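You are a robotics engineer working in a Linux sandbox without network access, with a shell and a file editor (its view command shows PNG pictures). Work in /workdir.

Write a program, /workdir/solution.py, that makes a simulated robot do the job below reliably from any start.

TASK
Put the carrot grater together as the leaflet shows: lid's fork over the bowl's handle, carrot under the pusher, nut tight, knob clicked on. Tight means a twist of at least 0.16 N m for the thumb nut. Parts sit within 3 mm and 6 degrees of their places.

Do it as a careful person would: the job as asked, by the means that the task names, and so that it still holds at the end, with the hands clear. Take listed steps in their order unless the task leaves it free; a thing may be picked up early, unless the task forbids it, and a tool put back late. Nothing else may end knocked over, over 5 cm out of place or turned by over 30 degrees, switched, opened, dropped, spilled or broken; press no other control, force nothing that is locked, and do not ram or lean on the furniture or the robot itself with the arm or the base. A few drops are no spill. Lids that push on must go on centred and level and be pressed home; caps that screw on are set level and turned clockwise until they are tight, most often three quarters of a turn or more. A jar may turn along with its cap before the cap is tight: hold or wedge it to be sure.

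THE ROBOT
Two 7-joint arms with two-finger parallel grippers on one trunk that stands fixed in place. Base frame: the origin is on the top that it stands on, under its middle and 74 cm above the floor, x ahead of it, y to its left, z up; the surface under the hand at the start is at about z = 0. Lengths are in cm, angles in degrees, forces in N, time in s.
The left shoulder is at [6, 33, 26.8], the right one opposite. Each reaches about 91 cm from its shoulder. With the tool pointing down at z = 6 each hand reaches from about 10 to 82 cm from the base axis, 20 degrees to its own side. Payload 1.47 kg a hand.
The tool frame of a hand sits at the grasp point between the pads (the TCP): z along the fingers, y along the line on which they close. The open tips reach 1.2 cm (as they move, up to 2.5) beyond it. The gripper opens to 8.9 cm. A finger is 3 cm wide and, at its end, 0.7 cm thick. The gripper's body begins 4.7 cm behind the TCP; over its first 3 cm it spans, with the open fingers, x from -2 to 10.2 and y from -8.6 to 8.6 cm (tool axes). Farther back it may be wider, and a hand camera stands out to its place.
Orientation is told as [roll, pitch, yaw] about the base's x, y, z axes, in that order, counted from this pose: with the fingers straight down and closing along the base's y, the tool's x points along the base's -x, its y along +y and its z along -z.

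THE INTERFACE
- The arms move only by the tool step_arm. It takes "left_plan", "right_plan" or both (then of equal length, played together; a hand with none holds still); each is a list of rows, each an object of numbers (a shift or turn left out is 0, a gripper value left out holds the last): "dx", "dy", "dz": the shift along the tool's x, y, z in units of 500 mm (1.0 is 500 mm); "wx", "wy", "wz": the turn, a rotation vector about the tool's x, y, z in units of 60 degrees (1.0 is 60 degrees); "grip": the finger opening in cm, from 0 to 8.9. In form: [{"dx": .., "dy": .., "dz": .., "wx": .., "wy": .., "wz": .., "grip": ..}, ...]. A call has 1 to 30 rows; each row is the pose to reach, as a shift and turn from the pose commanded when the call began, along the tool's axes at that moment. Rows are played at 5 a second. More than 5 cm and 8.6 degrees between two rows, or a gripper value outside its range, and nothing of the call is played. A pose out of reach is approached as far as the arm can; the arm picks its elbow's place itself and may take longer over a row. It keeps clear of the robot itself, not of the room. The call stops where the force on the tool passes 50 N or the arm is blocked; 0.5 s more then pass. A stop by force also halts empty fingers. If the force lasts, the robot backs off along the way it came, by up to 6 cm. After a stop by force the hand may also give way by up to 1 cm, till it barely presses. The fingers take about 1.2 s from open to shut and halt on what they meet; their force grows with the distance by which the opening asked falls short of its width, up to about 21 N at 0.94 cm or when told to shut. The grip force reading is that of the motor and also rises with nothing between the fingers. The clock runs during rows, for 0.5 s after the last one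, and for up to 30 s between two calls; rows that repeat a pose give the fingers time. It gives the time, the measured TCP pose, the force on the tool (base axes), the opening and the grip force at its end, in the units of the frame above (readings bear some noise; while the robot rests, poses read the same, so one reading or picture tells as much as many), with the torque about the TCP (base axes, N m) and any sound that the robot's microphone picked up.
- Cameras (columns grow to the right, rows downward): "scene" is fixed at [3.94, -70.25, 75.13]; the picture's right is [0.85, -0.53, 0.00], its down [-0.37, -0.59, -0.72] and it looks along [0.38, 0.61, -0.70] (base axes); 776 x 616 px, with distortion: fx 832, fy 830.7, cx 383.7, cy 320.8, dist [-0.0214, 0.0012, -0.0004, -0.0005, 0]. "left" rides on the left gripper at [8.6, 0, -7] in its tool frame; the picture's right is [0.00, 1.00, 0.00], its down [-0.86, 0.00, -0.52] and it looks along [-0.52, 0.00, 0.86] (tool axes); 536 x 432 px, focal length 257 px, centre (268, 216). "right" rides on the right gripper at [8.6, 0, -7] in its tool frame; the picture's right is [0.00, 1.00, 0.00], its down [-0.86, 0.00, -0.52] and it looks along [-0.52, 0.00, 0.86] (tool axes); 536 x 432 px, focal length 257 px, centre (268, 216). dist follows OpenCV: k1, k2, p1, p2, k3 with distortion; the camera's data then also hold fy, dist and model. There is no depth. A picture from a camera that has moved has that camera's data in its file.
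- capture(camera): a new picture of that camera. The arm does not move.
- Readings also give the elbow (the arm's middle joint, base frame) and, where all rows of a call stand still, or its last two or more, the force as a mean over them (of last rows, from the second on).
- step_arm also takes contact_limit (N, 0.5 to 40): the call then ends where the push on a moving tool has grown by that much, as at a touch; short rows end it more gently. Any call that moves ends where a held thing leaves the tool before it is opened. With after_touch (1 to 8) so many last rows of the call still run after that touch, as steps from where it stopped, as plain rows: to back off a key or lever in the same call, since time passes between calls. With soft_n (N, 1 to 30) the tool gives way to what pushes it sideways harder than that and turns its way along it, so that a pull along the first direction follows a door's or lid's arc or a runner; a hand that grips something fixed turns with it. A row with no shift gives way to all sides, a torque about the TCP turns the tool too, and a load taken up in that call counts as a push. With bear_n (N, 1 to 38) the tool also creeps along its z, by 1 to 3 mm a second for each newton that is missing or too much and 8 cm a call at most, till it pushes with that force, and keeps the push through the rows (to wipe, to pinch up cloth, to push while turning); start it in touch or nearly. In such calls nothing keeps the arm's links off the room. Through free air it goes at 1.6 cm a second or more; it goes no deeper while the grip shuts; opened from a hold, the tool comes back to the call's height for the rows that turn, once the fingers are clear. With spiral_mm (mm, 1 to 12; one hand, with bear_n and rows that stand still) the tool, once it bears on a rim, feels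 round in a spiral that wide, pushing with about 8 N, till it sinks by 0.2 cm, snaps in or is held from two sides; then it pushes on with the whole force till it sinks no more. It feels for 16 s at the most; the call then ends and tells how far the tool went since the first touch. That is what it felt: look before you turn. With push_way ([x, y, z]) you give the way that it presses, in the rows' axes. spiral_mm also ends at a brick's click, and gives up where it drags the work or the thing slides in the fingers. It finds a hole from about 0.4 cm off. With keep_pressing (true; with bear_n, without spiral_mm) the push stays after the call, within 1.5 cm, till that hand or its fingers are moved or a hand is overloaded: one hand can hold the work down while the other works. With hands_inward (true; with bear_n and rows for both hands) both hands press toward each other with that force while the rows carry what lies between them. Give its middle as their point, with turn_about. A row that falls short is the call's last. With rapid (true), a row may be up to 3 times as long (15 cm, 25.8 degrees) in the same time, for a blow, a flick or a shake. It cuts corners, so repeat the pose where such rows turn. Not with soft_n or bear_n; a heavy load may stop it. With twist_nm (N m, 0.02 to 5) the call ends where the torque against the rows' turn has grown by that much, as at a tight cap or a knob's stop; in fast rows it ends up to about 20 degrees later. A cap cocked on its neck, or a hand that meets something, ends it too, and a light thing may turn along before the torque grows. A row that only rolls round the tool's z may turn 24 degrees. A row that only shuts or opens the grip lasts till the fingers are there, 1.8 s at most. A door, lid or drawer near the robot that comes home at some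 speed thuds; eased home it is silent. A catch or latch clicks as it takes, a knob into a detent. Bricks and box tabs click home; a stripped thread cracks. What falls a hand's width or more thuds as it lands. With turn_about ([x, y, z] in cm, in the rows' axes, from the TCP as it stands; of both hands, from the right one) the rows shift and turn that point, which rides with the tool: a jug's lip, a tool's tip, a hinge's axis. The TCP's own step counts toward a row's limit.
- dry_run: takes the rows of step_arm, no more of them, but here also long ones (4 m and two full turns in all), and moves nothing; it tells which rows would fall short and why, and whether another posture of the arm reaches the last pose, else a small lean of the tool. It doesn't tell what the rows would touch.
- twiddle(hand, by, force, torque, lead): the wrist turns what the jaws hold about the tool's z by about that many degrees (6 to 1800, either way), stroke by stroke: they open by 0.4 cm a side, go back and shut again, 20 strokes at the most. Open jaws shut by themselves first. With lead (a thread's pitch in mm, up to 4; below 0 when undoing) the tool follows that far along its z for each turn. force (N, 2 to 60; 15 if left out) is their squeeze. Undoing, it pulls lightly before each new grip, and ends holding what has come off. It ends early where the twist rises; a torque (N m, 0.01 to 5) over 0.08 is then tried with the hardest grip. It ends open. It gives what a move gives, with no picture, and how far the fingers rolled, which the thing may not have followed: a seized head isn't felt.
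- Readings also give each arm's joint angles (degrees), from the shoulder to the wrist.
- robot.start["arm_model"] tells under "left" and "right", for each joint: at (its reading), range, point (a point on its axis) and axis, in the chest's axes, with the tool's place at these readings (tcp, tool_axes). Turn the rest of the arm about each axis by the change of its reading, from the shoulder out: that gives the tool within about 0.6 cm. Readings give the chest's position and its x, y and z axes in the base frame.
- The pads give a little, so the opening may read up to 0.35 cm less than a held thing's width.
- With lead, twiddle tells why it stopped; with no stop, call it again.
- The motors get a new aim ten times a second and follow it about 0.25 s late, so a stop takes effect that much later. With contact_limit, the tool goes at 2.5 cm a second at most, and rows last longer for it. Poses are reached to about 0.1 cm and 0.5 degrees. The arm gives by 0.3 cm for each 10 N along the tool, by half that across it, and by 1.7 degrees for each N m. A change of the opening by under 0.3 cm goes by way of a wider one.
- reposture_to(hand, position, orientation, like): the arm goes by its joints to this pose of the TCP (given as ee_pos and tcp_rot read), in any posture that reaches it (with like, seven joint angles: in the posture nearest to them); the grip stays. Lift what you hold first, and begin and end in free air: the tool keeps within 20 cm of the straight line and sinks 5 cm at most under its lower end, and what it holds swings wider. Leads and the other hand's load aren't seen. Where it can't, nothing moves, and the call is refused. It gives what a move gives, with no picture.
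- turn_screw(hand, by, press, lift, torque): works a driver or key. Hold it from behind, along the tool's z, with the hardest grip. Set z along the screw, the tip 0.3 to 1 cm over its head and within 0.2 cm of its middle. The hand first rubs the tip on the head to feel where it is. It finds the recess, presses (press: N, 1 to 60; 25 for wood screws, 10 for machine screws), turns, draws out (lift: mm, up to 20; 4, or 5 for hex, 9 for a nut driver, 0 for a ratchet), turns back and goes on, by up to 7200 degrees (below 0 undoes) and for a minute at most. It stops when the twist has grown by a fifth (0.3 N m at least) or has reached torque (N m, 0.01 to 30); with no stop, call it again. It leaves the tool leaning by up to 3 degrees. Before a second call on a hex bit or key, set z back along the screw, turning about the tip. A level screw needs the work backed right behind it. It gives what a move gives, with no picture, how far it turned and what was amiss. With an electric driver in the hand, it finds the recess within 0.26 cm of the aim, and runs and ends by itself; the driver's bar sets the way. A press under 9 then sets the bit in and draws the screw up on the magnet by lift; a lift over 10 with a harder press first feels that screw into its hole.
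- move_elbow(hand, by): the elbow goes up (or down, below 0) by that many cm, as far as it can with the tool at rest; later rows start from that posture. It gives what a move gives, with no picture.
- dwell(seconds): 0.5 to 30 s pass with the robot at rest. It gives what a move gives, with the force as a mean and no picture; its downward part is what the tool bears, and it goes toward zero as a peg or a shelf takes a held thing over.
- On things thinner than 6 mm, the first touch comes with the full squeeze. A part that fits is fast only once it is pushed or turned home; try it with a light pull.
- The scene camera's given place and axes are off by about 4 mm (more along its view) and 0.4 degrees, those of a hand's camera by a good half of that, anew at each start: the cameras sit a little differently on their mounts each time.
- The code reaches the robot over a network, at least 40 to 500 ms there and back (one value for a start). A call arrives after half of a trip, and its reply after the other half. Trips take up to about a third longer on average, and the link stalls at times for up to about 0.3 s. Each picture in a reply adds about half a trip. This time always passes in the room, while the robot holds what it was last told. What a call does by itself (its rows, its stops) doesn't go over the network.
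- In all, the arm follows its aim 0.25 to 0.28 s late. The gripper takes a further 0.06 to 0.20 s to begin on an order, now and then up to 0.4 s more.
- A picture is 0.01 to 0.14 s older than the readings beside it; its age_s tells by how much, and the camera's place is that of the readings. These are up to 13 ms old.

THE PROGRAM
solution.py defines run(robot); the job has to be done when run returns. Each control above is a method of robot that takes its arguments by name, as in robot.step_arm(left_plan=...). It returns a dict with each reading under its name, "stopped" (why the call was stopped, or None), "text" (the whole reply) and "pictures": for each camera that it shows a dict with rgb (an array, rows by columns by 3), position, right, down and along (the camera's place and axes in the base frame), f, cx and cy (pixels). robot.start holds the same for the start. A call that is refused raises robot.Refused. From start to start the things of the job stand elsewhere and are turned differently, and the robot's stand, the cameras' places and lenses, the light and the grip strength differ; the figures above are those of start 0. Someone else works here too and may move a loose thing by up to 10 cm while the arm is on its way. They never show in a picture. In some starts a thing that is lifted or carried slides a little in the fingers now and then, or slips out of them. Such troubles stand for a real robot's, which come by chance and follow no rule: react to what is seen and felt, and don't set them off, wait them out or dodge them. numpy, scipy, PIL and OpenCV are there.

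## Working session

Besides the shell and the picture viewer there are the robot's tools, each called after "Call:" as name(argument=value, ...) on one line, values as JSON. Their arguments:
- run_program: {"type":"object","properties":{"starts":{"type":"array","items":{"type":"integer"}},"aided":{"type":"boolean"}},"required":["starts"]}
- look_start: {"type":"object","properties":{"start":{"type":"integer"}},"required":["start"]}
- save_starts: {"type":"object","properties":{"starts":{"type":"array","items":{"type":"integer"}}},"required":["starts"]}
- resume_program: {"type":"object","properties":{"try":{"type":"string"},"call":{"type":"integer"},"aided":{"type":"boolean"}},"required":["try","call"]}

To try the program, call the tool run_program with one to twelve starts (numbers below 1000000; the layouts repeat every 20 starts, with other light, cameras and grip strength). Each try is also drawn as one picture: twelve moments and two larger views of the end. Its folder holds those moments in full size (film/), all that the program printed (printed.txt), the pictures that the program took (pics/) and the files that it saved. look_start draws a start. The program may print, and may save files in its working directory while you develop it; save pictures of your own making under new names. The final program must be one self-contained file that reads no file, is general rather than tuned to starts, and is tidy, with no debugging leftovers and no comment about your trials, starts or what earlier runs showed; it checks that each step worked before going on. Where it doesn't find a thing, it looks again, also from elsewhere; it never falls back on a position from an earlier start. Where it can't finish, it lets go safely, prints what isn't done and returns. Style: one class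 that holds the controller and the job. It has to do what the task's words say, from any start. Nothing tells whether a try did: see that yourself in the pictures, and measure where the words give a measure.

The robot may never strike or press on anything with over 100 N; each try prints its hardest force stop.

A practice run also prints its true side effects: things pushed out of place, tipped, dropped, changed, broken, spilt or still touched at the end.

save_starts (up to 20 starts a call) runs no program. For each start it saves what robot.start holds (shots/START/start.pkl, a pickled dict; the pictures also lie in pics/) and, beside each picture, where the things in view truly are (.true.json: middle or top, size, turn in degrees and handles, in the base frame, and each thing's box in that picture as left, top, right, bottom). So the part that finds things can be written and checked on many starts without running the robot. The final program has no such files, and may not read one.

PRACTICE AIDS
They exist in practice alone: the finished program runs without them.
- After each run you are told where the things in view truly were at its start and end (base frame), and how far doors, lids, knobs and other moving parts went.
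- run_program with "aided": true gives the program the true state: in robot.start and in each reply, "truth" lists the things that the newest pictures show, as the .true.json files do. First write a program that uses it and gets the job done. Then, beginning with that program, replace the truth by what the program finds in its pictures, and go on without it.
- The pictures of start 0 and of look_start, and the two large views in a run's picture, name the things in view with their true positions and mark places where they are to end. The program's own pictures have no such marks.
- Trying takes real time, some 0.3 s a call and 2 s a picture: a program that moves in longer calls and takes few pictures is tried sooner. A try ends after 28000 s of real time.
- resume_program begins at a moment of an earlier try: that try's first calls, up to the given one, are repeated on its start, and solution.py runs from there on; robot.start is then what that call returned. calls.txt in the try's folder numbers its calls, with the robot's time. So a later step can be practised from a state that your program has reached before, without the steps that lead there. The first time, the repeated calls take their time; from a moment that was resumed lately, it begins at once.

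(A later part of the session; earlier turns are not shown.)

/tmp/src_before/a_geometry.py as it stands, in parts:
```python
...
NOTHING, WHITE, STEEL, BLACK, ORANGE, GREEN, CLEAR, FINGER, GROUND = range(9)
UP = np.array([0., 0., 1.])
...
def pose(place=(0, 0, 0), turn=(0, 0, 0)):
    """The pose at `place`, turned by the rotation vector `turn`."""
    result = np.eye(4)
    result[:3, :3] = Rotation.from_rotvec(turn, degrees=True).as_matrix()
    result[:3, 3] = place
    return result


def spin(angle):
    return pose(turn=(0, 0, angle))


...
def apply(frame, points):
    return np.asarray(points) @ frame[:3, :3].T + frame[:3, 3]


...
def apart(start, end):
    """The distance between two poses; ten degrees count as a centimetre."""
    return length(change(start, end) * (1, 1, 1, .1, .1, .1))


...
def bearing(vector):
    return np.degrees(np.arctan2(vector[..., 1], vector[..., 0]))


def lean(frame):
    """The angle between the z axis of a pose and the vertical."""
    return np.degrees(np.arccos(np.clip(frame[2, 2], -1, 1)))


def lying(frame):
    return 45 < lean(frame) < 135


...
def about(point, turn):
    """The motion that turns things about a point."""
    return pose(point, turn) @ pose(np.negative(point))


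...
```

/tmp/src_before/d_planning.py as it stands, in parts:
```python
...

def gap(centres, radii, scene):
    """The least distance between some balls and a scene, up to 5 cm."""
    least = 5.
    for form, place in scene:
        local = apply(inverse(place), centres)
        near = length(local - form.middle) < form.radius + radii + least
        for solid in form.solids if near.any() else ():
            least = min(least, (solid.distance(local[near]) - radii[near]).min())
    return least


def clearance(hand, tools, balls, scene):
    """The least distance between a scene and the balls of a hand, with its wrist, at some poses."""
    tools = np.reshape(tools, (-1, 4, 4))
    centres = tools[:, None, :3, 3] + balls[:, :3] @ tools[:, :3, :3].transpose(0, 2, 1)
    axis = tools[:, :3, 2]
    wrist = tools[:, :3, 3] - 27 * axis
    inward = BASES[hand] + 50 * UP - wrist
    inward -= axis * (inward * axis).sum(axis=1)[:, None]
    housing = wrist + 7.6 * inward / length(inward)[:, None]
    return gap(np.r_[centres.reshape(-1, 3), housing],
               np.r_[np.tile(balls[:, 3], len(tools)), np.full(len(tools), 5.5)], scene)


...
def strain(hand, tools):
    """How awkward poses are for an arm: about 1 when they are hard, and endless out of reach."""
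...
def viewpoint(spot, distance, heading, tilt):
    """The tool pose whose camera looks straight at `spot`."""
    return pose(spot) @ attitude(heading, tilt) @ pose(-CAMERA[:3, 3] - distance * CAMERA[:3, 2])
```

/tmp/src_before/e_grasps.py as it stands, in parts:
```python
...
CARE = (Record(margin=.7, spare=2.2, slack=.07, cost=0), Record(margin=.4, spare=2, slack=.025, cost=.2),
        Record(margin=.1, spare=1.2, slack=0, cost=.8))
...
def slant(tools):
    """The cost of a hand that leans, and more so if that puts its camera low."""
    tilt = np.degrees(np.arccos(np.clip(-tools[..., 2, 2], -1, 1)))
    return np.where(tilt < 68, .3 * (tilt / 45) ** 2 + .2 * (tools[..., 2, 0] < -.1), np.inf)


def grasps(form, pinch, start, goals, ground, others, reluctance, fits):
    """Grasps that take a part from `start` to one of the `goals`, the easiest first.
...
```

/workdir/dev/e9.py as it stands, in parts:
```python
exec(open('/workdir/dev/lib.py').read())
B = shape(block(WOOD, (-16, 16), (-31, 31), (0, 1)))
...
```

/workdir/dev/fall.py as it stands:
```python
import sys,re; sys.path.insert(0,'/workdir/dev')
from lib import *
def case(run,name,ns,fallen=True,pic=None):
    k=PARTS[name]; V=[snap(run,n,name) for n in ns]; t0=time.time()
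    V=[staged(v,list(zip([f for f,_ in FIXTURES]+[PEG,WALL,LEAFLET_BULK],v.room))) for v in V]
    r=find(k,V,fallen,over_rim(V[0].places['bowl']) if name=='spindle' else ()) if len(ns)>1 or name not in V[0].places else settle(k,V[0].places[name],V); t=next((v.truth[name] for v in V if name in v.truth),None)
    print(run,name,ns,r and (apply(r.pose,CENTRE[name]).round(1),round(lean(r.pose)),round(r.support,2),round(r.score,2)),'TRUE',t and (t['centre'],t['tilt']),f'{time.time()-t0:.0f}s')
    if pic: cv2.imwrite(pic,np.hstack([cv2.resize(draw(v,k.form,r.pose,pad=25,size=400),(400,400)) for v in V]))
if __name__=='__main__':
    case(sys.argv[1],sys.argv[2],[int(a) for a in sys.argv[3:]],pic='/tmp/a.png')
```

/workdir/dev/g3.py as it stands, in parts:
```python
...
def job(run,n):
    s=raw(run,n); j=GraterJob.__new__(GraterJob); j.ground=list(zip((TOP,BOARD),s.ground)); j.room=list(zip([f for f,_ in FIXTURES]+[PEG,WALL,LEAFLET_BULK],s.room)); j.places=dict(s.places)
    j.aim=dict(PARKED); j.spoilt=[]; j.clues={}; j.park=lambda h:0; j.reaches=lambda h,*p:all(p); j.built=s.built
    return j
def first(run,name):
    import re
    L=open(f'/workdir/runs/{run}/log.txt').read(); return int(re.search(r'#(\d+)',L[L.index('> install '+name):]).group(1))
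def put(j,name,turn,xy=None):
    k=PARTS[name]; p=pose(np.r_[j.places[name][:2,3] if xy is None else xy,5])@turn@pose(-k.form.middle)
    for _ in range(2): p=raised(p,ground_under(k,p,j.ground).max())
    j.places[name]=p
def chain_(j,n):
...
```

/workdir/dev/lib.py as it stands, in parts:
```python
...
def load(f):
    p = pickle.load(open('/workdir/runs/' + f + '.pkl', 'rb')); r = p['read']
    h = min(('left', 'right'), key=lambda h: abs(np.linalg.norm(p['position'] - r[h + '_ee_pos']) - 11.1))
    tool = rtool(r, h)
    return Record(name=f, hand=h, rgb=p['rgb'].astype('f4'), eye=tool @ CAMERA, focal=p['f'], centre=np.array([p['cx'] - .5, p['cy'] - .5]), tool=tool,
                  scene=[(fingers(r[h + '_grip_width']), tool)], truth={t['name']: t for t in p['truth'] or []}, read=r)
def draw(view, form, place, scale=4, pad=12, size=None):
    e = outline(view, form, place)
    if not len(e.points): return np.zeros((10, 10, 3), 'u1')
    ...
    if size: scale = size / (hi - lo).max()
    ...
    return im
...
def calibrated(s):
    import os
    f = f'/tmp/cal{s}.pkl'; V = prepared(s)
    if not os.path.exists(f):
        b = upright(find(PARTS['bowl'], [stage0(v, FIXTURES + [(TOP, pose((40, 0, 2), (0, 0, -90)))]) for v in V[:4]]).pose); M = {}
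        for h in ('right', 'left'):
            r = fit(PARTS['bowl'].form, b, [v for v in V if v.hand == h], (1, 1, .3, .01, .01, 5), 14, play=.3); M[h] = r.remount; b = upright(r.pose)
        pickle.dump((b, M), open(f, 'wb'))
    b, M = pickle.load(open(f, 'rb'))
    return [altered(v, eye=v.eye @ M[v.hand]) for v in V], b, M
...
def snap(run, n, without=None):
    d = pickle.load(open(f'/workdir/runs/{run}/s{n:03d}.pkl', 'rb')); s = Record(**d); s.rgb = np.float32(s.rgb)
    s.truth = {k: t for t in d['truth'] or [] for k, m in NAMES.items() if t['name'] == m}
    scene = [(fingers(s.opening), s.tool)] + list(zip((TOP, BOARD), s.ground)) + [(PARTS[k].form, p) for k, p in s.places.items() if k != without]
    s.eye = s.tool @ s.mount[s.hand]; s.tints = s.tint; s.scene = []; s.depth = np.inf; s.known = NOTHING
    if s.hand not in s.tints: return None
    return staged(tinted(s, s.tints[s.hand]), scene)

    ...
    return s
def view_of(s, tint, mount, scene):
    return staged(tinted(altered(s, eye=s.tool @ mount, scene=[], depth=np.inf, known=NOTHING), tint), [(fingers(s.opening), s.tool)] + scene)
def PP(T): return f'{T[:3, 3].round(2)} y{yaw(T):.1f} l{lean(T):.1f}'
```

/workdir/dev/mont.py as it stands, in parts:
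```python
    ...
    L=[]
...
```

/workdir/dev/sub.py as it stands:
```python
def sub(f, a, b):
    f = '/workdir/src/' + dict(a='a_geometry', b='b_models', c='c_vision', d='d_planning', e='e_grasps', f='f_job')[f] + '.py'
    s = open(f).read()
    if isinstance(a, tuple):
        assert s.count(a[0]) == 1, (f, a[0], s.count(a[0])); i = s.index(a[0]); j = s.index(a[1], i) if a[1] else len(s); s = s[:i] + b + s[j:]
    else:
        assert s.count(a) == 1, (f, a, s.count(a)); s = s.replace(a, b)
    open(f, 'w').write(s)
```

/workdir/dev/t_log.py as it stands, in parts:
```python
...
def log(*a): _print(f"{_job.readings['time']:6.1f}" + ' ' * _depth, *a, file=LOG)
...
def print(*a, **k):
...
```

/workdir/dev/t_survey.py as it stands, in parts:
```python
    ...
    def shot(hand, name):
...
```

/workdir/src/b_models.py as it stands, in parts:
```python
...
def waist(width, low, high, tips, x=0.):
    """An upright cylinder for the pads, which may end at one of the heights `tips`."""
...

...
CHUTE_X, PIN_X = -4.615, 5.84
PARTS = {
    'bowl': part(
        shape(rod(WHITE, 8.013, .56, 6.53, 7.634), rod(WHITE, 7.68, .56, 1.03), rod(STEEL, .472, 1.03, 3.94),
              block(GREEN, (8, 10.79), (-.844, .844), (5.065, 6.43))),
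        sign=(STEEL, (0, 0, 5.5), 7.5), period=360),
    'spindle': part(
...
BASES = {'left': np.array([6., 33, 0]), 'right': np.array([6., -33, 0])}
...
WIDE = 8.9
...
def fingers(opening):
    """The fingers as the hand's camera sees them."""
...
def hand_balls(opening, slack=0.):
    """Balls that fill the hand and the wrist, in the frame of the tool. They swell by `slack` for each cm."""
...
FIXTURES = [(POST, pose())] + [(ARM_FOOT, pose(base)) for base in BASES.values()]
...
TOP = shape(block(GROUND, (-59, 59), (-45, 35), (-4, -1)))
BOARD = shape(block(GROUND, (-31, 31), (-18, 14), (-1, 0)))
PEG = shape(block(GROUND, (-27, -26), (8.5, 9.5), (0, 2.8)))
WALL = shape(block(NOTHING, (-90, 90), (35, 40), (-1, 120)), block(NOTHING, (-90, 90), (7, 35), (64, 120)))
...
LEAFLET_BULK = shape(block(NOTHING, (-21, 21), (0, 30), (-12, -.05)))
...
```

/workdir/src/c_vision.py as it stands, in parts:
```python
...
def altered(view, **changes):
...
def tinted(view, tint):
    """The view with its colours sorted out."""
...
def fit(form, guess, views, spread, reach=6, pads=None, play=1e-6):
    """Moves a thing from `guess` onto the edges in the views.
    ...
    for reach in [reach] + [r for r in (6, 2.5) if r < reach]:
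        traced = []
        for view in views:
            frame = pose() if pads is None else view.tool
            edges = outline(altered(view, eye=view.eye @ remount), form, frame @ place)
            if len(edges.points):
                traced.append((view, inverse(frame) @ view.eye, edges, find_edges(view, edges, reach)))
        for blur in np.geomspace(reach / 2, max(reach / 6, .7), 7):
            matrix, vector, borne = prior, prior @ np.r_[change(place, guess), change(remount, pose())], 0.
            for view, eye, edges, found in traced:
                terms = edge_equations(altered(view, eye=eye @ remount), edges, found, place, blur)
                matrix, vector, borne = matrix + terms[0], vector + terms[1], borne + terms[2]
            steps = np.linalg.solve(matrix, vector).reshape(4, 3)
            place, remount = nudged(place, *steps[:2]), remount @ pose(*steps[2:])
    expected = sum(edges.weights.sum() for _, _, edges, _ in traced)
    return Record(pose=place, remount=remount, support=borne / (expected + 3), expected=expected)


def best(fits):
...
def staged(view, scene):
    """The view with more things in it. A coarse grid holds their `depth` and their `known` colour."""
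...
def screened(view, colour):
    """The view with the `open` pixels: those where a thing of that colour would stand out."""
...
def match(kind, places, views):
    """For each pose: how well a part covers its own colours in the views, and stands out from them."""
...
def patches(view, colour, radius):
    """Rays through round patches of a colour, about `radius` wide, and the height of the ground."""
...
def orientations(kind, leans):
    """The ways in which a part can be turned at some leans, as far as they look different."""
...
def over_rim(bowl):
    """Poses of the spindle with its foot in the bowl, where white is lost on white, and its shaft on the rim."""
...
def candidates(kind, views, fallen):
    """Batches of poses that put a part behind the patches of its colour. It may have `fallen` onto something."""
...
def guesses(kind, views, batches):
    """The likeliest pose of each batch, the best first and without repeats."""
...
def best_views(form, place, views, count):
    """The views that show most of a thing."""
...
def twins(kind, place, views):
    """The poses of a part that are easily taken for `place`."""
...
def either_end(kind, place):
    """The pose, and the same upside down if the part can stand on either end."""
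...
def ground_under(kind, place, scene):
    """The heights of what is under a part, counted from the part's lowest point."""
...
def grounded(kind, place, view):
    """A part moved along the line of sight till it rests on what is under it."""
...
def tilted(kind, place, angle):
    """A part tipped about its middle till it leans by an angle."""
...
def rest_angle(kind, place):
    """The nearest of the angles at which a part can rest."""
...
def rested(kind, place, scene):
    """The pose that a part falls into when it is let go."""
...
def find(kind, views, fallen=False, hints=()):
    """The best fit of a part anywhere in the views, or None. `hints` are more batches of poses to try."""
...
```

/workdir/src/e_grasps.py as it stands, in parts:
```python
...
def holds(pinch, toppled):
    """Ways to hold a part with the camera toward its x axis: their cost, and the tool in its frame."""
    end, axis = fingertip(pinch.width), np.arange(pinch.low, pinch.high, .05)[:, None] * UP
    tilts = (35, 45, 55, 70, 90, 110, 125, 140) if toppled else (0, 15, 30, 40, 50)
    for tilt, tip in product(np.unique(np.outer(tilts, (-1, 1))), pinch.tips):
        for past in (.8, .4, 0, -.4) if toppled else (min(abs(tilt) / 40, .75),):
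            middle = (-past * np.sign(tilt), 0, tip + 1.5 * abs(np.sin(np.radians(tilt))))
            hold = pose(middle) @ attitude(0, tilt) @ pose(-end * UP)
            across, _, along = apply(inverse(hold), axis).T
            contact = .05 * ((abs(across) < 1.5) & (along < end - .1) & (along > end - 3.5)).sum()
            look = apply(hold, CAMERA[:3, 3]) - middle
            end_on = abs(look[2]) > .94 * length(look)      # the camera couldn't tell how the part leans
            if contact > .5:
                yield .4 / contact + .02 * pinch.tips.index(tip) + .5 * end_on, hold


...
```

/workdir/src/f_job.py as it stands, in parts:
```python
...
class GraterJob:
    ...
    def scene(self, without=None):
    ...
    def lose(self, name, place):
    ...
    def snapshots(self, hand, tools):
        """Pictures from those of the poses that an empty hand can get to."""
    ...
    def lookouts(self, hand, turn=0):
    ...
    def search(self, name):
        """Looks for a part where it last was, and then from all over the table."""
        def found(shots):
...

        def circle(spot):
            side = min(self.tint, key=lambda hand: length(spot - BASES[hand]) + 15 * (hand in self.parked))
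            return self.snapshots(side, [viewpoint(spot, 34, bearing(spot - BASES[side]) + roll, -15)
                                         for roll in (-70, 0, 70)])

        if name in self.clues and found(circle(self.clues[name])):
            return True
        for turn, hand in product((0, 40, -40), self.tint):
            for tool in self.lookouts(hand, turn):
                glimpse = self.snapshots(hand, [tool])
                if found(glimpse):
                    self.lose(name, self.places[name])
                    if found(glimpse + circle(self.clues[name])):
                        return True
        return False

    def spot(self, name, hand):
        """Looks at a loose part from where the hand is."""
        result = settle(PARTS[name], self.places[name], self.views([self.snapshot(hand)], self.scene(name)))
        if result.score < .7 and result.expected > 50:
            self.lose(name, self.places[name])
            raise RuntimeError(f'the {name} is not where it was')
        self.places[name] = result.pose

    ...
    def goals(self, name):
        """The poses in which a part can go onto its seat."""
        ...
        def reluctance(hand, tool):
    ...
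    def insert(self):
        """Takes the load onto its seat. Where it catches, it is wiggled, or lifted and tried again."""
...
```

```bash
cd /workdir && python3 - <<'EOF'
import re,glob
import numpy as np
for f in sorted(glob.glob('runs/0[3-4][0-9]_start*/log.txt')):
    L=open(f).read().split('\n'); test=False; last=None; t0=0; lastt=None
    for i,l in enumerate(L):
        if 'TEST DROP' in l: test=True
        m=re.match(r' *([\d.]+) +set_grip \w+ 0 ',l)
        if m: t0=float(m.group(1)); last=lastt
        m=re.search(r'TRUE (\[.*\]) y\S+ t(\d+)',l)
        if m: lastt=m.groups()
        m=re.match(r' *([\d.]+) +PRINT Trouble: the (\w+) slipped',l)
        if m:
            if not test:
                nxt=next((re.search(r'TRUE (\[.*\]) y\S+ t(\d+)',x).groups() for x in L[i:i+40] if 'TRUE' in x),None)
                print(f.split('/')[1],m.group(2),f'dt {float(m.group(1))-t0:.1f}',last,'->',nxt)
            test=False
EOF
ls -d runs/03[3-8]_* runs/044* | wc -l
```

```text
033_start23 disc dt 130.4 ('[44.2, -30.2, 1.8]', '0') -> ('[44.6, -30.0, 1.8]', '0')
033_start32 spindle dt 13.7 ('[23.6, 6.1, 8.7]', '0') -> ('[34.1, -7.1, 8.0]', '63')
033_start34 disc dt 9.3 ('[42.1, -25.6, 1.5]', '6') -> ('[42.2, -25.3, 1.5]', '6')
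033_start36 crank dt 5.8 ('[36.7, -39.8, 1.3]', '0') -> ('[36.7, -39.8, 1.3]', '0')
033_start36 crank dt 6.2 ('[36.7, -39.8, 1.3]', '0') -> ('[36.8, -39.7, 1.3]', '0')
033_start36 knob dt 11.3 ('[24.1, -36.3, 1.5]', '0') -> ('[53.0, -56.1, 1.5]', '180')
033_start36 knob dt 8.0 ('[57.8, -46.0, 1.1]', '88') -> ('[61.1, -38.8, 1.1]', '87')
035_start22 pusher dt 8.0 ('[48.5, 18.9, 3.2]', '0') -> ('[48.4, 21.9, 1.8]', '82')
035_start28 disc dt 43.3 ('[39.2, -36.7, 0.8]', '0') -> ('[34.1, 3.0, 6.6]', '0')
035_start28 crank dt 6.4 ('[22.1, 20.9, 2.3]', '0') -> ('[19.6, 22.1, 2.3]', '0')
036_start49 disc dt 6.1 ('[43.7, -36.7, 1.8]', '0') -> ('[43.8, -36.7, 1.8]', '0')
036_start50 spindle dt 6.4 ('[49.7, 11.4, 8.7]', '0') -> ('[49.7, 11.3, 8.7]', '0')
036_start51 lid dt 8.9 ('[35.5, 23.7, 3.7]', '0') -> ('[35.7, 23.7, 3.7]', '0')
036_start51 lid dt 9.0 ('[35.7, 23.7, 3.7]', '0') -> ('[39.0, 22.8, 3.7]', '0')
036_start53 disc dt 6.3 ('[43.2, -41.2, 1.8]', '0') -> ('[43.3, -41.1, 1.8]', '0')
037_start67 carrot dt 6.4 ('[34.1, 2.9, 2.3]', '88') -> ('[34.0, 3.2, 2.9]', '0')
037_start70 lid dt 7.0 ('[30.4, 10.2, 3.7]', '0') -> ('[30.2, 10.3, 3.7]', '0')
037_start78 disc dt 10.5 ('[31.1, -31.1, 1.4]', '6') -> ('[34.3, -25.3, 1.8]', '0')
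038_start83 disc dt 5.6 ('[29.1, -11.0, 5.2]', '31') -> ('[29.3, -11.0, 5.2]', '31')
038_start86 disc dt 6.3 ('[44.7, -29.5, 1.8]', '0') -> ('[45.1, -29.5, 1.8]', '0')
038_start91 spindle dt 6.2 ('[49.3, 41.2, 1.3]', '98') -> ('[49.2, 42.5, 1.3]', '98')
044_start1094 crank dt 6.1 ('[42.4, -20.6, 2.3]', '0') -> ('[42.1, -21.0, 2.3]', '0')
044_start1094 crank dt 6.3 ('[42.1, -21.0, 2.3]', '0') -> ('[39.3, -24.9, 0.8]', '170')
044_start85 knob dt 10.4 ('[18.3, -41.6, 1.5]', '0') -> ('[14.0, -46.7, 1.1]', '87')
044_start85 knob dt 13.4 ('[14.0, -46.7, 1.1]', '87') -> ('[23.2, -42.8, 2.1]', '87')
65
```

```bash
cd /workdir && export OMP_NUM_THREADS=1 OPENBLAS_NUM_THREADS=1 && cat > /tmp/ed.py <<'EOF'
import sys; sys.path.insert(0,'/workdir/dev')
from sub import sub
# (a) camera doubt rides with the views
sub('c', '''# A view holds the picture (`rgb`), the camera (`eye`, `focal`, `centre`), the pose of its hand
# (`tool`) and the other things that stood around then (`scene`).''',
'''# A view holds the picture (`rgb`), the camera (`eye`, `focal`, `centre`), the `doubt` in its mount,
# the pose of its hand (`tool`) and the other things that stood around then (`scene`).''')
sub('c', 'def fit(form, guess, views, spread, reach=6, pads=None, play=1e-6):', 'def fit(form, guess, views, spread, reach=6, pads=None):')
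sub('c', '''    `spread` is the doubt in the guess along and about the outer axes, `play` that in the camera's
    mount, whose correction is `remount`. A held thing is placed in the frame of the hand, and its
    spread refers to the frame `pads`. `support` is the share of the edges that the pictures bear out.
''', '''    `spread` is the doubt in the guess along and about the outer axes. A held thing is placed in the
    frame of the hand, and its spread refers to the frame `pads`. `support` is the share of the edges
    that the pictures bear out, and `remount` corrects the camera's mount.
''')
sub('c', 'np.r_[spread, [play] * 6]', 'np.r_[spread, [views[0].doubt] * 6]')
sub('c', '(1, .93)', '(1, .9)')
sub('f', '''        self.tint = {}
''', '''        self.calibrated = set()
        self.tint = {}
''')
sub('f', ('        return [staged(tinted(altered(shot', '    def lookouts('), '''        views = [altered(shot, eye=shot.tool @ self.mount[shot.hand], scene=[], depth=np.inf, known=NOTHING,
                         doubt=1e-6 if shot.hand in self.calibrated else .3) for shot in shots]
        return [staged(tinted(view, self.tint[view.hand]), [(fingers(view.opening), view.tool)] + scene)
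                for view in views]

''')
sub('f', '''        self.places, shots = {}, []
''', '''        self.places, self.calibrated, shots = {}, set(), []
''')
sub('f', ', 14, play=.3)', ', 14)')
sub('f', '''        self.ground = [(TOP, result.pose), (BOARD, result.pose)]
''', '''        self.ground = [(TOP, result.pose), (BOARD, result.pose)]
        self.calibrated.add(hand)
''')
# (b) spindle standing in the bowl, floating fits
sub('c', ('def match(kind, places, views):', '    form, every'), '''def match(kind, places, views, blank=0):
    """For each pose: how well a part covers its own colours in the views, and stands out from them.

    Where the views can't tell, the result is `blank`.
    """
''')
sub('c', 'total, count = 0., .3', 'total, count = .3 * blank, .3')
sub('c', ('def over_rim(bowl):', 'def candidates('), '''def in_bowl(kind, bowl, views):
    """Guesses for the spindle in the bowl, where white is lost on white: it leans on the rim, or it stands."""
    shafts = [pose((7.8, 0, 7.15), (0, 0, aside)) @ pose(turn=(0, tip, 0)) @ pose(-along * UP)
              for aside, tip, along in product(range(-40, 41, 10), (50, 60, 70), (6, 8, 10, 12))]
    leaning = guesses(kind, views, [bowl @ spin(angle) @ shafts for angle in range(0, 360, 3)])
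    standing = [fit(kind.form, bowl @ pose((x, y, 1)), views, (1, 1, .1, .01, .01, 5), 14)
                for x, y in product(np.linspace(-5.6, 5.6, 9), repeat=2) if np.hypot(x, y) < 6.3]
    return leaning[:4] + [best(standing).pose]


''')
sub('c', '''    return altered(result, score=result.support + .5 * match(kind, result.pose[None], views)[0])
''', '''    floats = ground_under(kind, result.pose, views[-1].scene[1:]).max() < -2.5
    return altered(result, score=0 if floats else rating(kind, result, views))
''')
sub('c', '''def settle(kind, guess, views):''', '''def rating(kind, result, views):
    """How far both edges and colours bear out a fit."""
    return result.support + .5 * match(kind, result.pose[None], views, .5)[0]


def settle(kind, guess, views):''')
sub('c', ('def find(kind, views, fallen=False, hints=()):', '    fits = [settle('), '''def find(kind, views, fallen=False, bowl=None):
    """The best fit of a part anywhere in the views, or None. A `bowl` is searched with more care."""
    views, trials = [screened(view, kind.sign[0]) for view in views], []
    inside = [] if bowl is None else in_bowl(kind, bowl, views)
    for guess in guesses(kind, views, candidates(kind, views, fallen))[:8] + inside:
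        near = best_views(kind.form, guess, views, 3)
        tilt = 5 if fallen else .01
        result = fit(kind.form, guess, near, (.7, .7, .3, tilt, tilt, 5), 9)
        trials.append((rating(kind, result, near), result.pose, near))
''')
sub('f', '''        hints = over_rim(self.places['bowl']) if fallen and name == 'spindle' else ()
        result = views and find(PARTS[name], views, fallen, hints)
''', '''        bowl = self.places['bowl'] if fallen and name == 'spindle' else None
        result = views and find(PARTS[name], views, fallen, bowl)
''')
# (c) upside-down crank
sub('b', 'leans={90: 35},', 'leans={90: 35, 170.5: 60},')
sub('b', 'waist(.67, 1.085, 2.57, (1.3,), PIN_X)),', 'waist(.67, 1.085, 2.57, (1.3,), PIN_X),\n                 waist(1.34, .16, 1.085, (.25, -.7), 5.5)),')
sub('c', '''    place = tilted(kind, place, rest_angle(kind, place))
    return raised''', '''    place = tilted(kind, place, max(angle for angle in kind.leans if angle < lean(place) + 10))
    return raised''')
sub('c', ('def rest_angle(kind, place):', 'def rested('), '''def rest_angle(kind, place):
    """The nearest of the angles at which a part can rest."""
    return min(kind.leans, key=lambda angle: abs(angle - lean(place)))


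''')
sub('e', 'def grasps(form, pinch,', 'def grasps(kind, pinch,')
sub('e', '''    costs, options, done = [], [], set()
''', '''    costs, options, done = [], [], set()
    rolls = lying(goals[0]) and kind.period != 360
''')
sub('e', '- turn) * lying(goals[0]))', '- turn) * rolls)')
sub('e', '''                total = cost + reluctance(hand, start @ grasp) + strain(hand, start @ grasp)
                costs.append([total + strain(hand, rolled @ grasp) + slant(rolled @ grasp) + care.cost for care in CARE])
''', '''                total = (cost + reluctance(hand, start @ grasp) + strain(hand, start @ grasp)
                         + strain(hand, rolled @ grasp) + slant(rolled @ grasp))
                costs.append([total + care.cost for care in CARE])
''')
sub('e', '[(form, start)]', '[(kind.form, start)]')
sub('e', 'apply(start, form.edges', 'apply(start, kind.form.edges')
sub('f', 'grasps(kind.form, pinch', 'grasps(kind, pinch')
# (d) holds near the fingers' edge
sub('e', '''        for past in (.8, .4, 0, -.4) if toppled else (min(abs(tilt) / 40, .75),):
''', '''        for past in (.8, .4, 0, -.4) if toppled else [min(abs(tilt) / 40, .75)] + [-.4] * (tilt != 0):
''')
sub('e', '''                yield .4 / contact + .02 * pinch.tips.index(tip) + .5 * end_on, hold
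''', '''                yield .4 / contact + .02 * pinch.tips.index(tip) + .5 * end_on + .5 * (past < 0), hold
''')
EOF
python3 /tmp/ed.py && python3 - <<'EOF'
import re
s=open('/workdir/dev/lib.py').read()
s=s.replace("s.scene = []; s.depth","s.doubt = 1e-6; s.scene = []; s.depth").replace("def view_of(s, tint, mount, scene):","def view_of(s, tint, mount, scene, doubt=1e-6):").replace("altered(s, eye=s.tool @ mount,","altered(s, doubt=doubt, eye=s.tool @ mount,").replace("return Record(name=f,","return Record(doubt=1e-6, name=f,")
s=s.replace("[v for v in V if v.hand == h], (1, 1, .3, .01, .01, 5), 14, play=.3)","[altered(v, doubt=.3) for v in V if v.hand == h], (1, 1, .3, .01, .01, 5), 14)")
open('/workdir/dev/lib.py','w').write(s)
for f in ('fall','fall2'):
    s=open(f'/workdir/dev/{f}.py').read().replace("over_rim(V[0].places['bowl']) if name=='spindle' else ()","V[0].places['bowl'] if name=='spindle' else None"); open(f'/workdir/dev/{f}.py','w').write(s)
EOF
(python3 dev/fall.py 044_start93 spindle 20 21 22; python3 dev/fall.py 044_start1072 spindle 24 25 26; python3 dev/fall.py 044_start1032 spindle 20 21 22; python3 dev/fall.py 044_start1032 spindle 32; python3 dev/fall.py 038_start87 spindle 43 44 45 ) > /tmp/o1 2>&1 &
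python3 dev/fall.py 044_start1094 crank 78 79 80; python3 dev/fall.py 044_start1094 crank 83 84 85; python3 dev/fall.py 044_start1094 crank 62 63 64; python3 dev/fall.py 044_start1042 crank 70 71 72; wait; cat /tmp/o1
```

```text
044_start1094 crank [78, 79, 80] (array([ 39.2, -24.1,   1.8]), 93, np.float64(0.27), np.float64(0.64)) TRUE ([39.3, -24.9, 0.8], 170) 53s
044_start1094 crank [83, 84, 85] (array([ 39.1, -24.5,   1.7]), 108, np.float64(0.3), np.float64(0.66)) TRUE ([39.3, -24.9, 0.8], 170) 154s
044_start1094 crank [62, 63, 64] (array([23.8, -0.4,  2. ]), 90, np.float64(0.6), np.float64(1.0)) TRUE ([23.8, -0.4, 2.0], 90) 34s
044_start1042 crank [70, 71, 72] (array([ 30.1, -12.2,   2.3]), 0, np.float64(0.72), np.float64(0.91)) TRUE ([30.0, -12.2, 2.3], 0) 12s
044_start93 spindle [20, 21, 22] (array([ 40.3, -15.7,   9.6]), 0, np.float64(0.57), np.float64(0.82)) TRUE ([40.3, -15.7, 9.5], 0) 41s
044_start1072 spindle [24, 25, 26] (array([39.2, -2. ,  9.5]), 0, np.float64(0.64), np.float64(0.89)) TRUE ([39.2, -2.0, 9.5], 0) 45s
044_start1032 spindle [20, 21, 22] (array([35.2, -0.5,  9.7]), 0, np.float64(0.67), np.float64(1.06)) TRUE ([35.2, -0.5, 9.5], 0) 31s
044_start1032 spindle [32] (array([35.1, -0.5,  9.7]), 0, np.float64(0.71), np.float64(0.96)) TRUE ([35.2, -0.5, 9.5], 0) 10s
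038_start87 spindle [43, 44, 45] (array([ 41.5, -18.4,   9.6]), 0, np.float64(0.66), np.float64(0.96)) TRUE ([41.5, -18.4, 9.5], 0) 27s
```

```bash
cd /workdir && export OMP_NUM_THREADS=1 OPENBLAS_NUM_THREADS=1 && cat > /tmp/t.py <<'EOF'
import sys; sys.path.insert(0,'/workdir/dev')
from lib import *
k=PARTS['crank']; run='044_start1094'
V=[snap(run,n,'crank') for n in (78,79,80)]
V=[screened(staged(v,list(zip([f for f,_ in FIXTURES]+[PEG,WALL,LEAFLET_BULK],v.room))),ORANGE) for v in V]
print([len(list(patches(v,ORANGE,1.2))) for v in V])
p=pose((36.44,-25.52,1.63))@spin(12)@pose(turn=(0,-9.5,0))@pose(turn=(180,0,0)); r=settle(k,p,V); print(PP(r.pose),r.support,r.score,match(k,r.pose[None],V))
cv2.imwrite('/tmp/a.png',np.hstack([cv2.resize(draw(v,k.form,r.pose,pad=35,size=400),(400,400)) for v in V]))
t0=time.time(); G=guesses(k,V,candidates(k,V,True)); print(time.time()-t0,len(G))
for g in G[:24]: print(PP(g),match(k,g[None],V).round(2),round(apart(g,r.pose),1),end=' | ')
EOF
python3 /tmp/t.py
```

```text
[2, 4, 2]
[ 36.44 -25.49   1.82] y159.4 l167.9 0.4742914899151908 0.7830934578053425 [0.572]
37.085158824920654 30
[ 41.64 -25.51   1.4 ] y180.0 l100.0 [0.72] 17.1 | [ 36.28 -26.07   1.73] y-120.0 l120.0 [0.69] 6.8 | [ 41.64 -25.55   1.17] y180.0 l90.0 [0.67] 17.1 | [ 36.62 -26.23   1.17] y10.0 l80.0 [0.67] 10.4 | [ 41.74 -24.89   2.17] y180.0 l140.0 [0.66] 17.3 | [ 41.55 -25.13   1.75] y180.0 l120.0 [0.65] 17.1 | [ 36.57 -26.26   1.18] y10.0 l90.0 [0.64] 9.4 | [ 42.08 -25.34   3.42] y160.0 l70.0 [0.63] 18.4 | [ 36.76 -25.67   2.59] y20.0 l170.5 [0.61] 2.1 | [ 41.5  -23.63   1.18] y-170.0 l90.0 [0.6] 18.2 | [ 41.98 -25.45   3.91] y150.0 l90.0 [0.58] 18.6 | [ 40.08 -25.5    1.58] y-70.0 l110.0 [0.55] 11.7 | [ 36.39 -25.37   0.  ] y0.0 l0.0 [0.54] 17.9 | [ 41.62 -24.67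   2.59] y170.0 l170.5 [0.53] 16.5 | [ 41.48 -23.95   0.  ] y-150.0 l0.0 [0.51] 17.8 | [ 42.21 -24.64   6.66] y140.0 l90.0 [0.5] 13.5 | [ 37.17 -25.96   4.21] y-90.0 l170.0 [0.49] 3.3 | [ 41.89 -24.42   2.71] y-170.0 l10.0 [0.48] 17.8 | [ 37.18 -25.27   3.61] y10.0 l70.0 [0.47] 11.5 | [ 41.86 -24.4    4.4 ] y-160.0 l130.0 [0.46] 18.8 | [ 43.5  -24.37   8.98] y140.0 l100.0 [0.4] 20.5 | [ 40.89 -24.93   4.38] y-90.0 l140.0 [0.4] 14.7 | [ 42.51 -26.42   8.42] y130.0 l70.0 [0.39] 19.2 | [ 40.51 -24.78  11.1 ] y100.0 l90.0 [0.39] 19.6 | 
```

View /tmp/a.png

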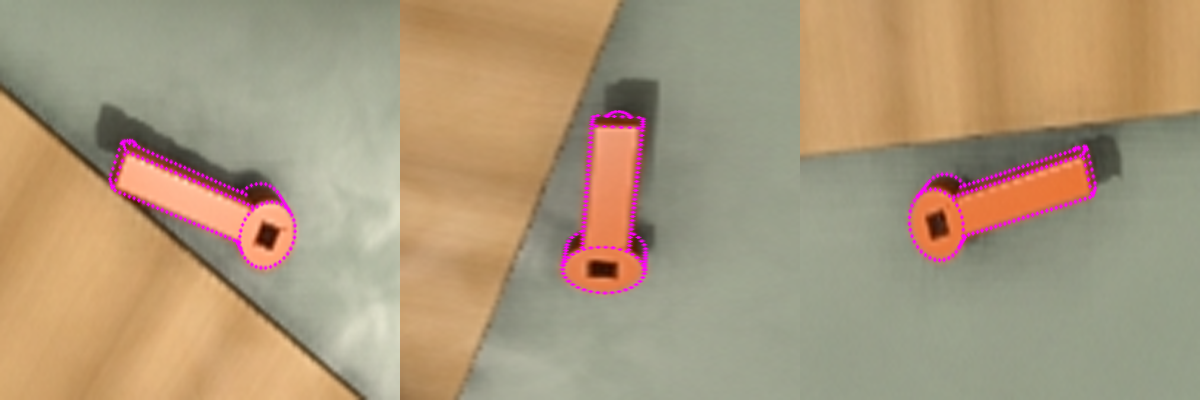

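```bash
cd /workdir && export OMP_NUM_THREADS=1 OPENBLAS_NUM_THREADS=1 && cat > /tmp/ed.py <<'EOF'
import sys; sys.path.insert(0,'/workdir/dev')
from sub import sub
sub('c', ('def candidates(kind, views, fallen):', 'def guesses('), '''def clear_height(kind, turned, spot):
    """How high a spot of a part is over the part's lowest point, for each way in which it is turned."""
    return -(turned[:, 2, :3] @ (np.r_[kind.form.edges[::3, 0], [(0, 0, 0)]] - spot).T).min(axis=1)


def stances(kind, angle):
    """The ways in which a part can rest at a lean."""
    turned = orientations(kind, [angle])
    heights = clear_height(kind, turned, kind.form.middle)
    return turned[heights < heights.min() + .15]


def candidates(kind, views, groups):
    """Batches of poses that put a part behind the patches of its colour. A group is some turns and a lift."""
    colour, spot, radius = kind.sign
    rays = [(view.eye[:3, 3], *patch) for view in views for patch in patches(view, colour, radius)]
    for turned, lift in groups:
        heights = lift + clear_height(kind, turned, spot)[:, None]
        for eye, ray, ground in rays:
            places = turned.copy()
            places[:, :3, 3] = eye + ray * (ground + heights - eye[2]) / ray[2] - turned[:, :3, :3] @ spot
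            yield places


''')
sub('c', ('    inside = [] if bowl is None', '        near = best_views'), '''    likely = guesses(kind, views, candidates(kind, views, [(stances(kind, angle), 0) for angle in kind.leans]))[:9]
    if fallen:
        askew = orientations(kind, range(10, 180, 10))
        likely += guesses(kind, views, candidates(kind, views, [(askew, lift) for lift in (0, 2.5, 5)]))[:6]
    for guess in likely + ([] if bowl is None else in_bowl(kind, bowl, views)):
''')
sub('c', '''    """The best fit of a part anywhere in the views, or None. A `bowl` is searched with more care."""''',
'''    """The best fit of a part anywhere in the views, or None. It may have `fallen` onto things, or into a `bowl`."""''')
EOF
python3 /tmp/ed.py; cat > /tmp/t.py <<'EOF'
import sys; sys.path.insert(0,'/workdir/dev')
from lib import *
for n,k in PARTS.items(): print(n,[(a,len(stances(k,a)),len(orientations(k,[a]))) for a in k.leans])
EOF
python3 /tmp/t.py; (python3 dev/fall.py 044_start1094 crank 78 79 80; python3 dev/fall.py 038_start95 crank 73 74 75) > /tmp/o1 & python3 dev/fall.py 044_start1094 crank 83 84 85; wait; cat /tmp/o1
cat > /tmp/t2.py <<'EOF'
import sys; sys.path.insert(0,'/workdir/dev')
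from g3 import *
def one(a):
    run,name,turn,xy=a
    j=job(run,first(run,name)); put(j,name,turn,xy if xy is None else j.places['bowl'][:2,3]+xy)
    return run[4:]+' '+chain_(j,name)
flip=pose(turn=(0,-9.5,0))@pose(turn=(180,0,0))
A=[('037_start61','crank',spin(h)@flip,None) for h in (0,100,200)]+[('044_start1094','crank',spin(12)@flip,np.array([0,-33])),('037_start70','crank',spin(290)@flip,None)]
A+=[('044_start1042','crank',spin(-82),np.array([-9.2,-.2])),('037_start61','nut',spin(0),np.array([-9.4,0])),('037_start63','nut',spin(0),np.array([-6.6,-6.6])),('037_start63','knob',spin(0),np.array([-6.6,-6.6])),('037_start63','carrot',spin(0),np.array([-6.8,-6.8]))]
with Pool(2) as p:
    for o in p.imap(one,A): print(o,flush=True)
EOF
timeout 400 python3 /tmp/t2.py
```

```text
bowl [(0, 36, 36)]
spindle [(0, 9, 9), (97.7, 36, 36)]
disc [(0, 9, 9)]
lid [(0, 36, 36)]
carrot [(0, 1, 1), (87.6, 36, 36), (180, 1, 1)]
pusher [(0, 1, 1), (82.8, 36, 36), (180, 1, 1)]
crank [(0, 36, 36), (90, 72, 432), (170.5, 108, 432)]
nut [(0, 5, 5), (90, 36, 36), (180, 5, 5)]
knob [(0, 1, 1), (87.5, 36, 36), (180, 1, 1)]
044_start1094 crank [83, 84, 85] (array([ 39. , -24.9,   2.3]), 15, np.float64(0.39), np.float64(0.71)) TRUE ([39.3, -24.9, 0.8], 170) 163s
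044_start1094 crank [78, 79, 80] (array([ 39.1, -24.9,   2.3]), 15, np.float64(0.43), np.float64(0.74)) TRUE ([39.3, -24.9, 0.8], 170) 46s
038_start95 crank [73, 74, 75] (array([ 22.7, -19.6,   2.5]), 92, np.float64(0.69), np.float64(1.14)) TRUE ([22.4, -19.8, 2.0], 90) 28smultiprocessing.pool.RemoteTraceback: 
"""
Traceback (most recent call last):
  File "/tmp/t2.py", line 6, in one
    return run[4:]+' '+chain_(j,name)
                       ~~~~~~^^^^^^^^
  File "/workdir/dev/g3.py", line 21, in chain_
    try: p=j.plan(n)
           ~~~~~~^^^
  File "<string>", line 412, in plan
  File "<string>", line 404, in detours
  File "<string>", line 394, in options
  File "/workdir/src/e_grasps.py", line 49, in grasps
    for cost, hold in holds(pinch, lean(start) > 45):
                      ~~~~~^^^^^^^^^^^^^^^^^^^^^^^^^
  File "/workdir/src/e_grasps.py", line 14, in holds
    for past in (.8, .4, 0, -.4) if toppled else [min(abs(tilt) / 40, .75)] + [-.4] * (tilt != 0):
                                                                              ~~~~~~^~~~~~~~~~~~~
TypeError: can't multiply sequence by non-int of type 'numpy.bool'
"""

The above exception was the direct cause of the following exception:

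Traceback (most recent call last):
  File "/tmp/t2.py", line 11, in <module>
    for o in p.imap(one,A): print(o,flush=True)
             ~~~~~~^^^^^^^
TypeError: can't multiply sequence by non-int of type 'numpy.bool'
```

```bash
cd /workdir && export OMP_NUM_THREADS=1 OPENBLAS_NUM_THREADS=1 && cat > /tmp/ed.py <<'EOF'
import sys; sys.path.insert(0,'/workdir/dev')
from sub import sub
sub('e', '''[min(abs(tilt) / 40, .75)] + [-.4] * (tilt != 0):''', '''(min(abs(tilt) / 40, .75), -.4) if tilt else (0,):''')
sub('c', ('def either_end(kind, place):', 'def ground_under('), '''def either_end(kind, place):
    """The pose, and the same upside down if the part can rest on either face."""
    flipped = place @ about(kind.sign[1], (180, 0, 0))
    return [place, flipped] if max(kind.leans) > 135 and not lying(place) else [place]


''')
sub('c', ('    def turned(place, spread):', '    floats = '), '''    def turned(places, spread):
        fits = [fit(kind.form, twin, views, spread) for place in places for twin in twins(kind, place, views)]
        return max(fits, key=lambda result: result.support - .04 * (lean(result.pose) > 135))

    views = [screened(view, kind.sign[0]) for view in views]
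    first = fit(kind.form, guess, views, (.7, .7, .2, .01, .01, 5), 10).pose
    level = [grounded(kind, tilted(kind, end, rest_angle(kind, end)), views[-1]) for end in either_end(kind, first)]
    result = turned(level, (.3, .3, .02, .01, .01, 8))
    tipped = best(fit(kind.form, place, views, (.3, .3, .3, 4, 4, 5)) for place in (result.pose, first))
    sunk = ground_under(kind, tipped.pose, views[-1].scene[1:]).min() > .25
    far = np.radians(abs(lean(tipped.pose) - rest_angle(kind, tipped.pose))) * kind.form.radius > .6
    if tipped.support > (1.04 if far else 1.12) * result.support and not sunk:
        result = turned(either_end(kind, tipped.pose), (.2, .2, .2, 2, 2, 8))
''')
EOF
python3 /tmp/ed.py; (python3 dev/fall.py 044_start1094 crank 78 79 80; python3 dev/fall.py 038_start95 carrot 50 51 52 ) > /tmp/o1 & python3 dev/fall.py 044_start1094 crank 88 89 90; wait; cat /tmp/o1; timeout 400 python3 /tmp/t2.py
```

```text
044_start1094 crank [88, 89, 90] (array([ 39.1, -24.9,   2.3]), 15, np.float64(0.41), np.float64(0.72)) TRUE ([39.3, -24.9, 0.8], 170) 61s
044_start1094 crank [78, 79, 80] (array([ 39.3, -25. ,   0.9]), 170, np.float64(0.42), np.float64(0.73)) TRUE ([39.3, -24.9, 0.8], 170) 49s
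038_start95 carrot [50, 51, 52] (array([17.3, -7.2,  1.9]), 180, np.float64(0.84), np.float64(1.29)) TRUE ([17.2, -7.2, 1.9], 180) 5s
start61 crank [ 20.9  -10.38   2.65] y180.0 l170.5: NONE (46s)
start61 crank [ 24.33 -13.25   2.65] y-80.0 l170.5: | r w1.34 s1.2 [23.2 -6.8  4.7] h100 t45 > [ 35.7 -24.7   7.2] h70 t-65 c3.5 (19s) | r w2.38 s2.2 [ 37.9 -18.4   3.8] h55 t-0 > [39.2  3.  17.3] h74 t-0 c0.8 (1s)
start61 crank [26.56 -9.39  2.65] y20.0 l170.5: | l w1.34 s1.2 [ 19.6 -11.9   3.8] h-160 t45 > [ 33.6 -20.4   8.4] h-10 t-65 c3.9 (49s) | r w2.38 s2.2 [ 39.7 -21.5   3.8] h-25 t-0 > [39.2  3.  17.3] h74 t-0 c0.8 (1s)
start1094 crank [ 36.39 -25.55   1.63] y-168.0 l170.5: NONE (34s)
start70 crank [ 26.11 -35.98   2.64] y110.0 l170.5: | r w1.34 s2.2 [ 28.3 -42.1   4.6] h-70 t45 > [34.   3.5  7.2] h140 t-65 c2.4 (15s) | r w2.38 s2.2 [28.9  7.8  3.7] h125 t0 > [ 39.2 -16.9  17.4] h75 t-0 c0.9 (1s)
start1042 crank [29.58 -9.47  0.98] y-82.0 l0.0: | r w0.67 s1.2 [ 29.4 -15.4   5.1] h8 t-15 > [34.2  8.4  5.1] h98 t-15 c2.9 (31s) | r w2.38 s2.2 [28.3  8.6  3.7] h173 t-0 > [ 39.2 -11.8  17.3] h75 t-0 c1.1 (1s)
start61 nut [29.84  3.03  1.02] y0.0 l0.0: | l w2.48 s2.0 [28.8  3.   4.1] h180 t15 > [39.9  3.8 19.6] h45 t15 c2.3 (6s)
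start63 nut [32.63 -8.58  1.04] y0.0 l0.0: | l w2.48 s2.0 [31.9 -9.3  4.1] h-135 t15 > [39.9 -1.3 19.7] h45 t15 c2.4 (9s)
start63 knob [32.58 -8.6   1.04] y0.0 l0.0: | l w2.34 s2.2 [31.4 -9.8  4.3] h-135 t30 > [39.4 -6.3 18.9] h75 t30 c1.9 (11s)
start63 carrot [32.37 -8.78  1.04] y0.0 l0.0: | l w2.78 s1.2 [32.4 -8.8  5. ] h-135 t-0 > [39.3  2.7 14.6] h-45 t-0 c1.6 (5s)
```

```bash
cd /workdir && export OMP_NUM_THREADS=1 OPENBLAS_NUM_THREADS=1 && cat > /tmp/ed.py <<'EOF'
import sys; sys.path.insert(0,'/workdir/dev')
from sub import sub
s=open('/workdir/src/d_planning.py').read()
i,j=s.index('def gap('),s.index('def clearance(')
g=s[i:j]; sub('d',g,'')
open('/workdir/src/a_geometry.py','a').write('\n\n'+g.rstrip('\n')+'\n')
sub('c', ('    sunk = ground_under', 'def find('), '''    far = np.radians(abs(lean(tipped.pose) - rest_angle(kind, tipped.pose))) * kind.form.radius > .6
    if tipped.support > (1.04 if far else 1.12) * result.support and borne(kind, tipped.pose, views[-1].scene[1:]):
        result = turned(either_end(kind, tipped.pose), (.2, .2, .2, 2, 2, 8))
    return altered(result, score=rating(kind, result, views))


''')
sub('c', 'def rating(', '''def borne(kind, place, scene):
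    """Whether a part neither floats nor has sunk into the ground."""
    points = apply(place, kind.form.edges[:, 0])
    return gap(points, np.zeros(len(points)), scene) < .45 and ground_under(kind, place, scene).min() < .25


def rating(''')
sub('c', 'matrix, vector, borne = prior,', 'matrix, vector, seen = prior,')
sub('c', 'matrix, vector, borne = matrix + terms[0], vector + terms[1], borne + terms[2]', 'matrix, vector, seen = matrix + terms[0], vector + terms[1], seen + terms[2]')
sub('c', 'support=borne /', 'support=seen /')
sub('e', '110, 125, 140)', '110, 125, 135)')
sub('b', '170.5: 60', '170.5: 68')
sub('f', ('        def circle(spot):', '    def spot('), '''        def circle(spot):
            tours = {side: [viewpoint(spot, 34, bearing(spot - BASES[side]) + roll, -15) for roll in (-70, 0, 70)]
                     for side in self.tint}
            side = min(tours, key=lambda side: strain(side, tours[side][1]) + .3 * (side in self.parked))
            return self.snapshots(side, tours[side])

        if name in self.clues and found(circle(self.clues[name])):
            return True
        for turn, hand in product((0, 40, -40), self.tint):
            for tool in self.lookouts(hand, turn):
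                if found(self.snapshots(hand, [tool])):
                    self.lose(name, self.places[name])
                    if found(circle(self.clues[name])):
                        return True
        return False

''')
EOF
python3 /tmp/ed.py; cat > /tmp/t.py <<'EOF'
import sys; sys.path.insert(0,'/workdir/dev')
from g3 import *
j=job('037_start61',first('037_start61','crank'))
print('    '+' '.join(f'{y:4d}' for y in range(-56,57,8)))
for x in range(4,66,6):
    row=[]
    for y in range(-56,57,8):
        spot=np.array([x,y,0.]); tours = {side: [viewpoint(spot, 34, bearing(spot - BASES[side]) + roll, -15) for roll in (-70, 0, 70)] for side in BASES}
        side=min(tours,key=lambda s:strain(s,tours[s][1]))
        row.append(side[0]+str(sum(bool(np.isfinite(strain(side,t)) and clearance(side,t,hand_balls(WIDE),j.scene())>1) for t in tours[side])))
    print(f'{x:3d}  '+'   '.join(row))
EOF
python3 /tmp/t.py;  python3 dev/fall.py 044_start1094 crank 88 89 90
```

```text
     -56  -48  -40  -32  -24  -16   -8    0    8   16   24   32   40   48   56
  4  r3   l0   l0   l0   l0   r1   r0   r0   l0   l1   r0   r0   l0   l0   l3
 10  r3   l0   l0   l0   l0   r3   r0   l0   l0   l3   r0   r0   l0   l0   l3
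 16  r3   r3   l0   l0   l2   r3   r2   l2   l2   l3   r2   r0   l0   l3   l3
 22  r3   r3   r3   r1   r3   r3   r3   r3   l3   l3   l3   l1   l3   l3   l3
 28  r3   r3   r3   r3   r3   r3   r3   l3   l3   l3   l3   l3   l3   l3   l3
 34  r3   r3   r3   r3   r3   r3   r3   l3   l3   l3   l3   l3   l3   l3   l3
 40  r3   r3   r3   r3   r3   r3   r3   l3   l3   l3   l3   l3   l3   l3   l3
 46  r3   r3   r3   r3   r3   r3   r3   l3   l3   l3   l3   l3   l3   l3   l3
 52  r3   r3   r3   r3   r3   r3   r3   l3   l3   l3   l3   l3   l3   l3   l3
 58  r3   r3   r3   r3   r3   r3   r3   l3   l3   l3   l3   l3   l3   l3   l3
 64  r0   r1   r0   r0   r0   r0   r0   l0   l0   l0   l0   l0   l0   l1   l0
044_start1094 crank [88, 89, 90] (array([ 39.1, -24.9,   2.3]), 15, np.float64(0.41), np.float64(0.72)) TRUE ([39.3, -24.9, 0.8], 170) 53s
```

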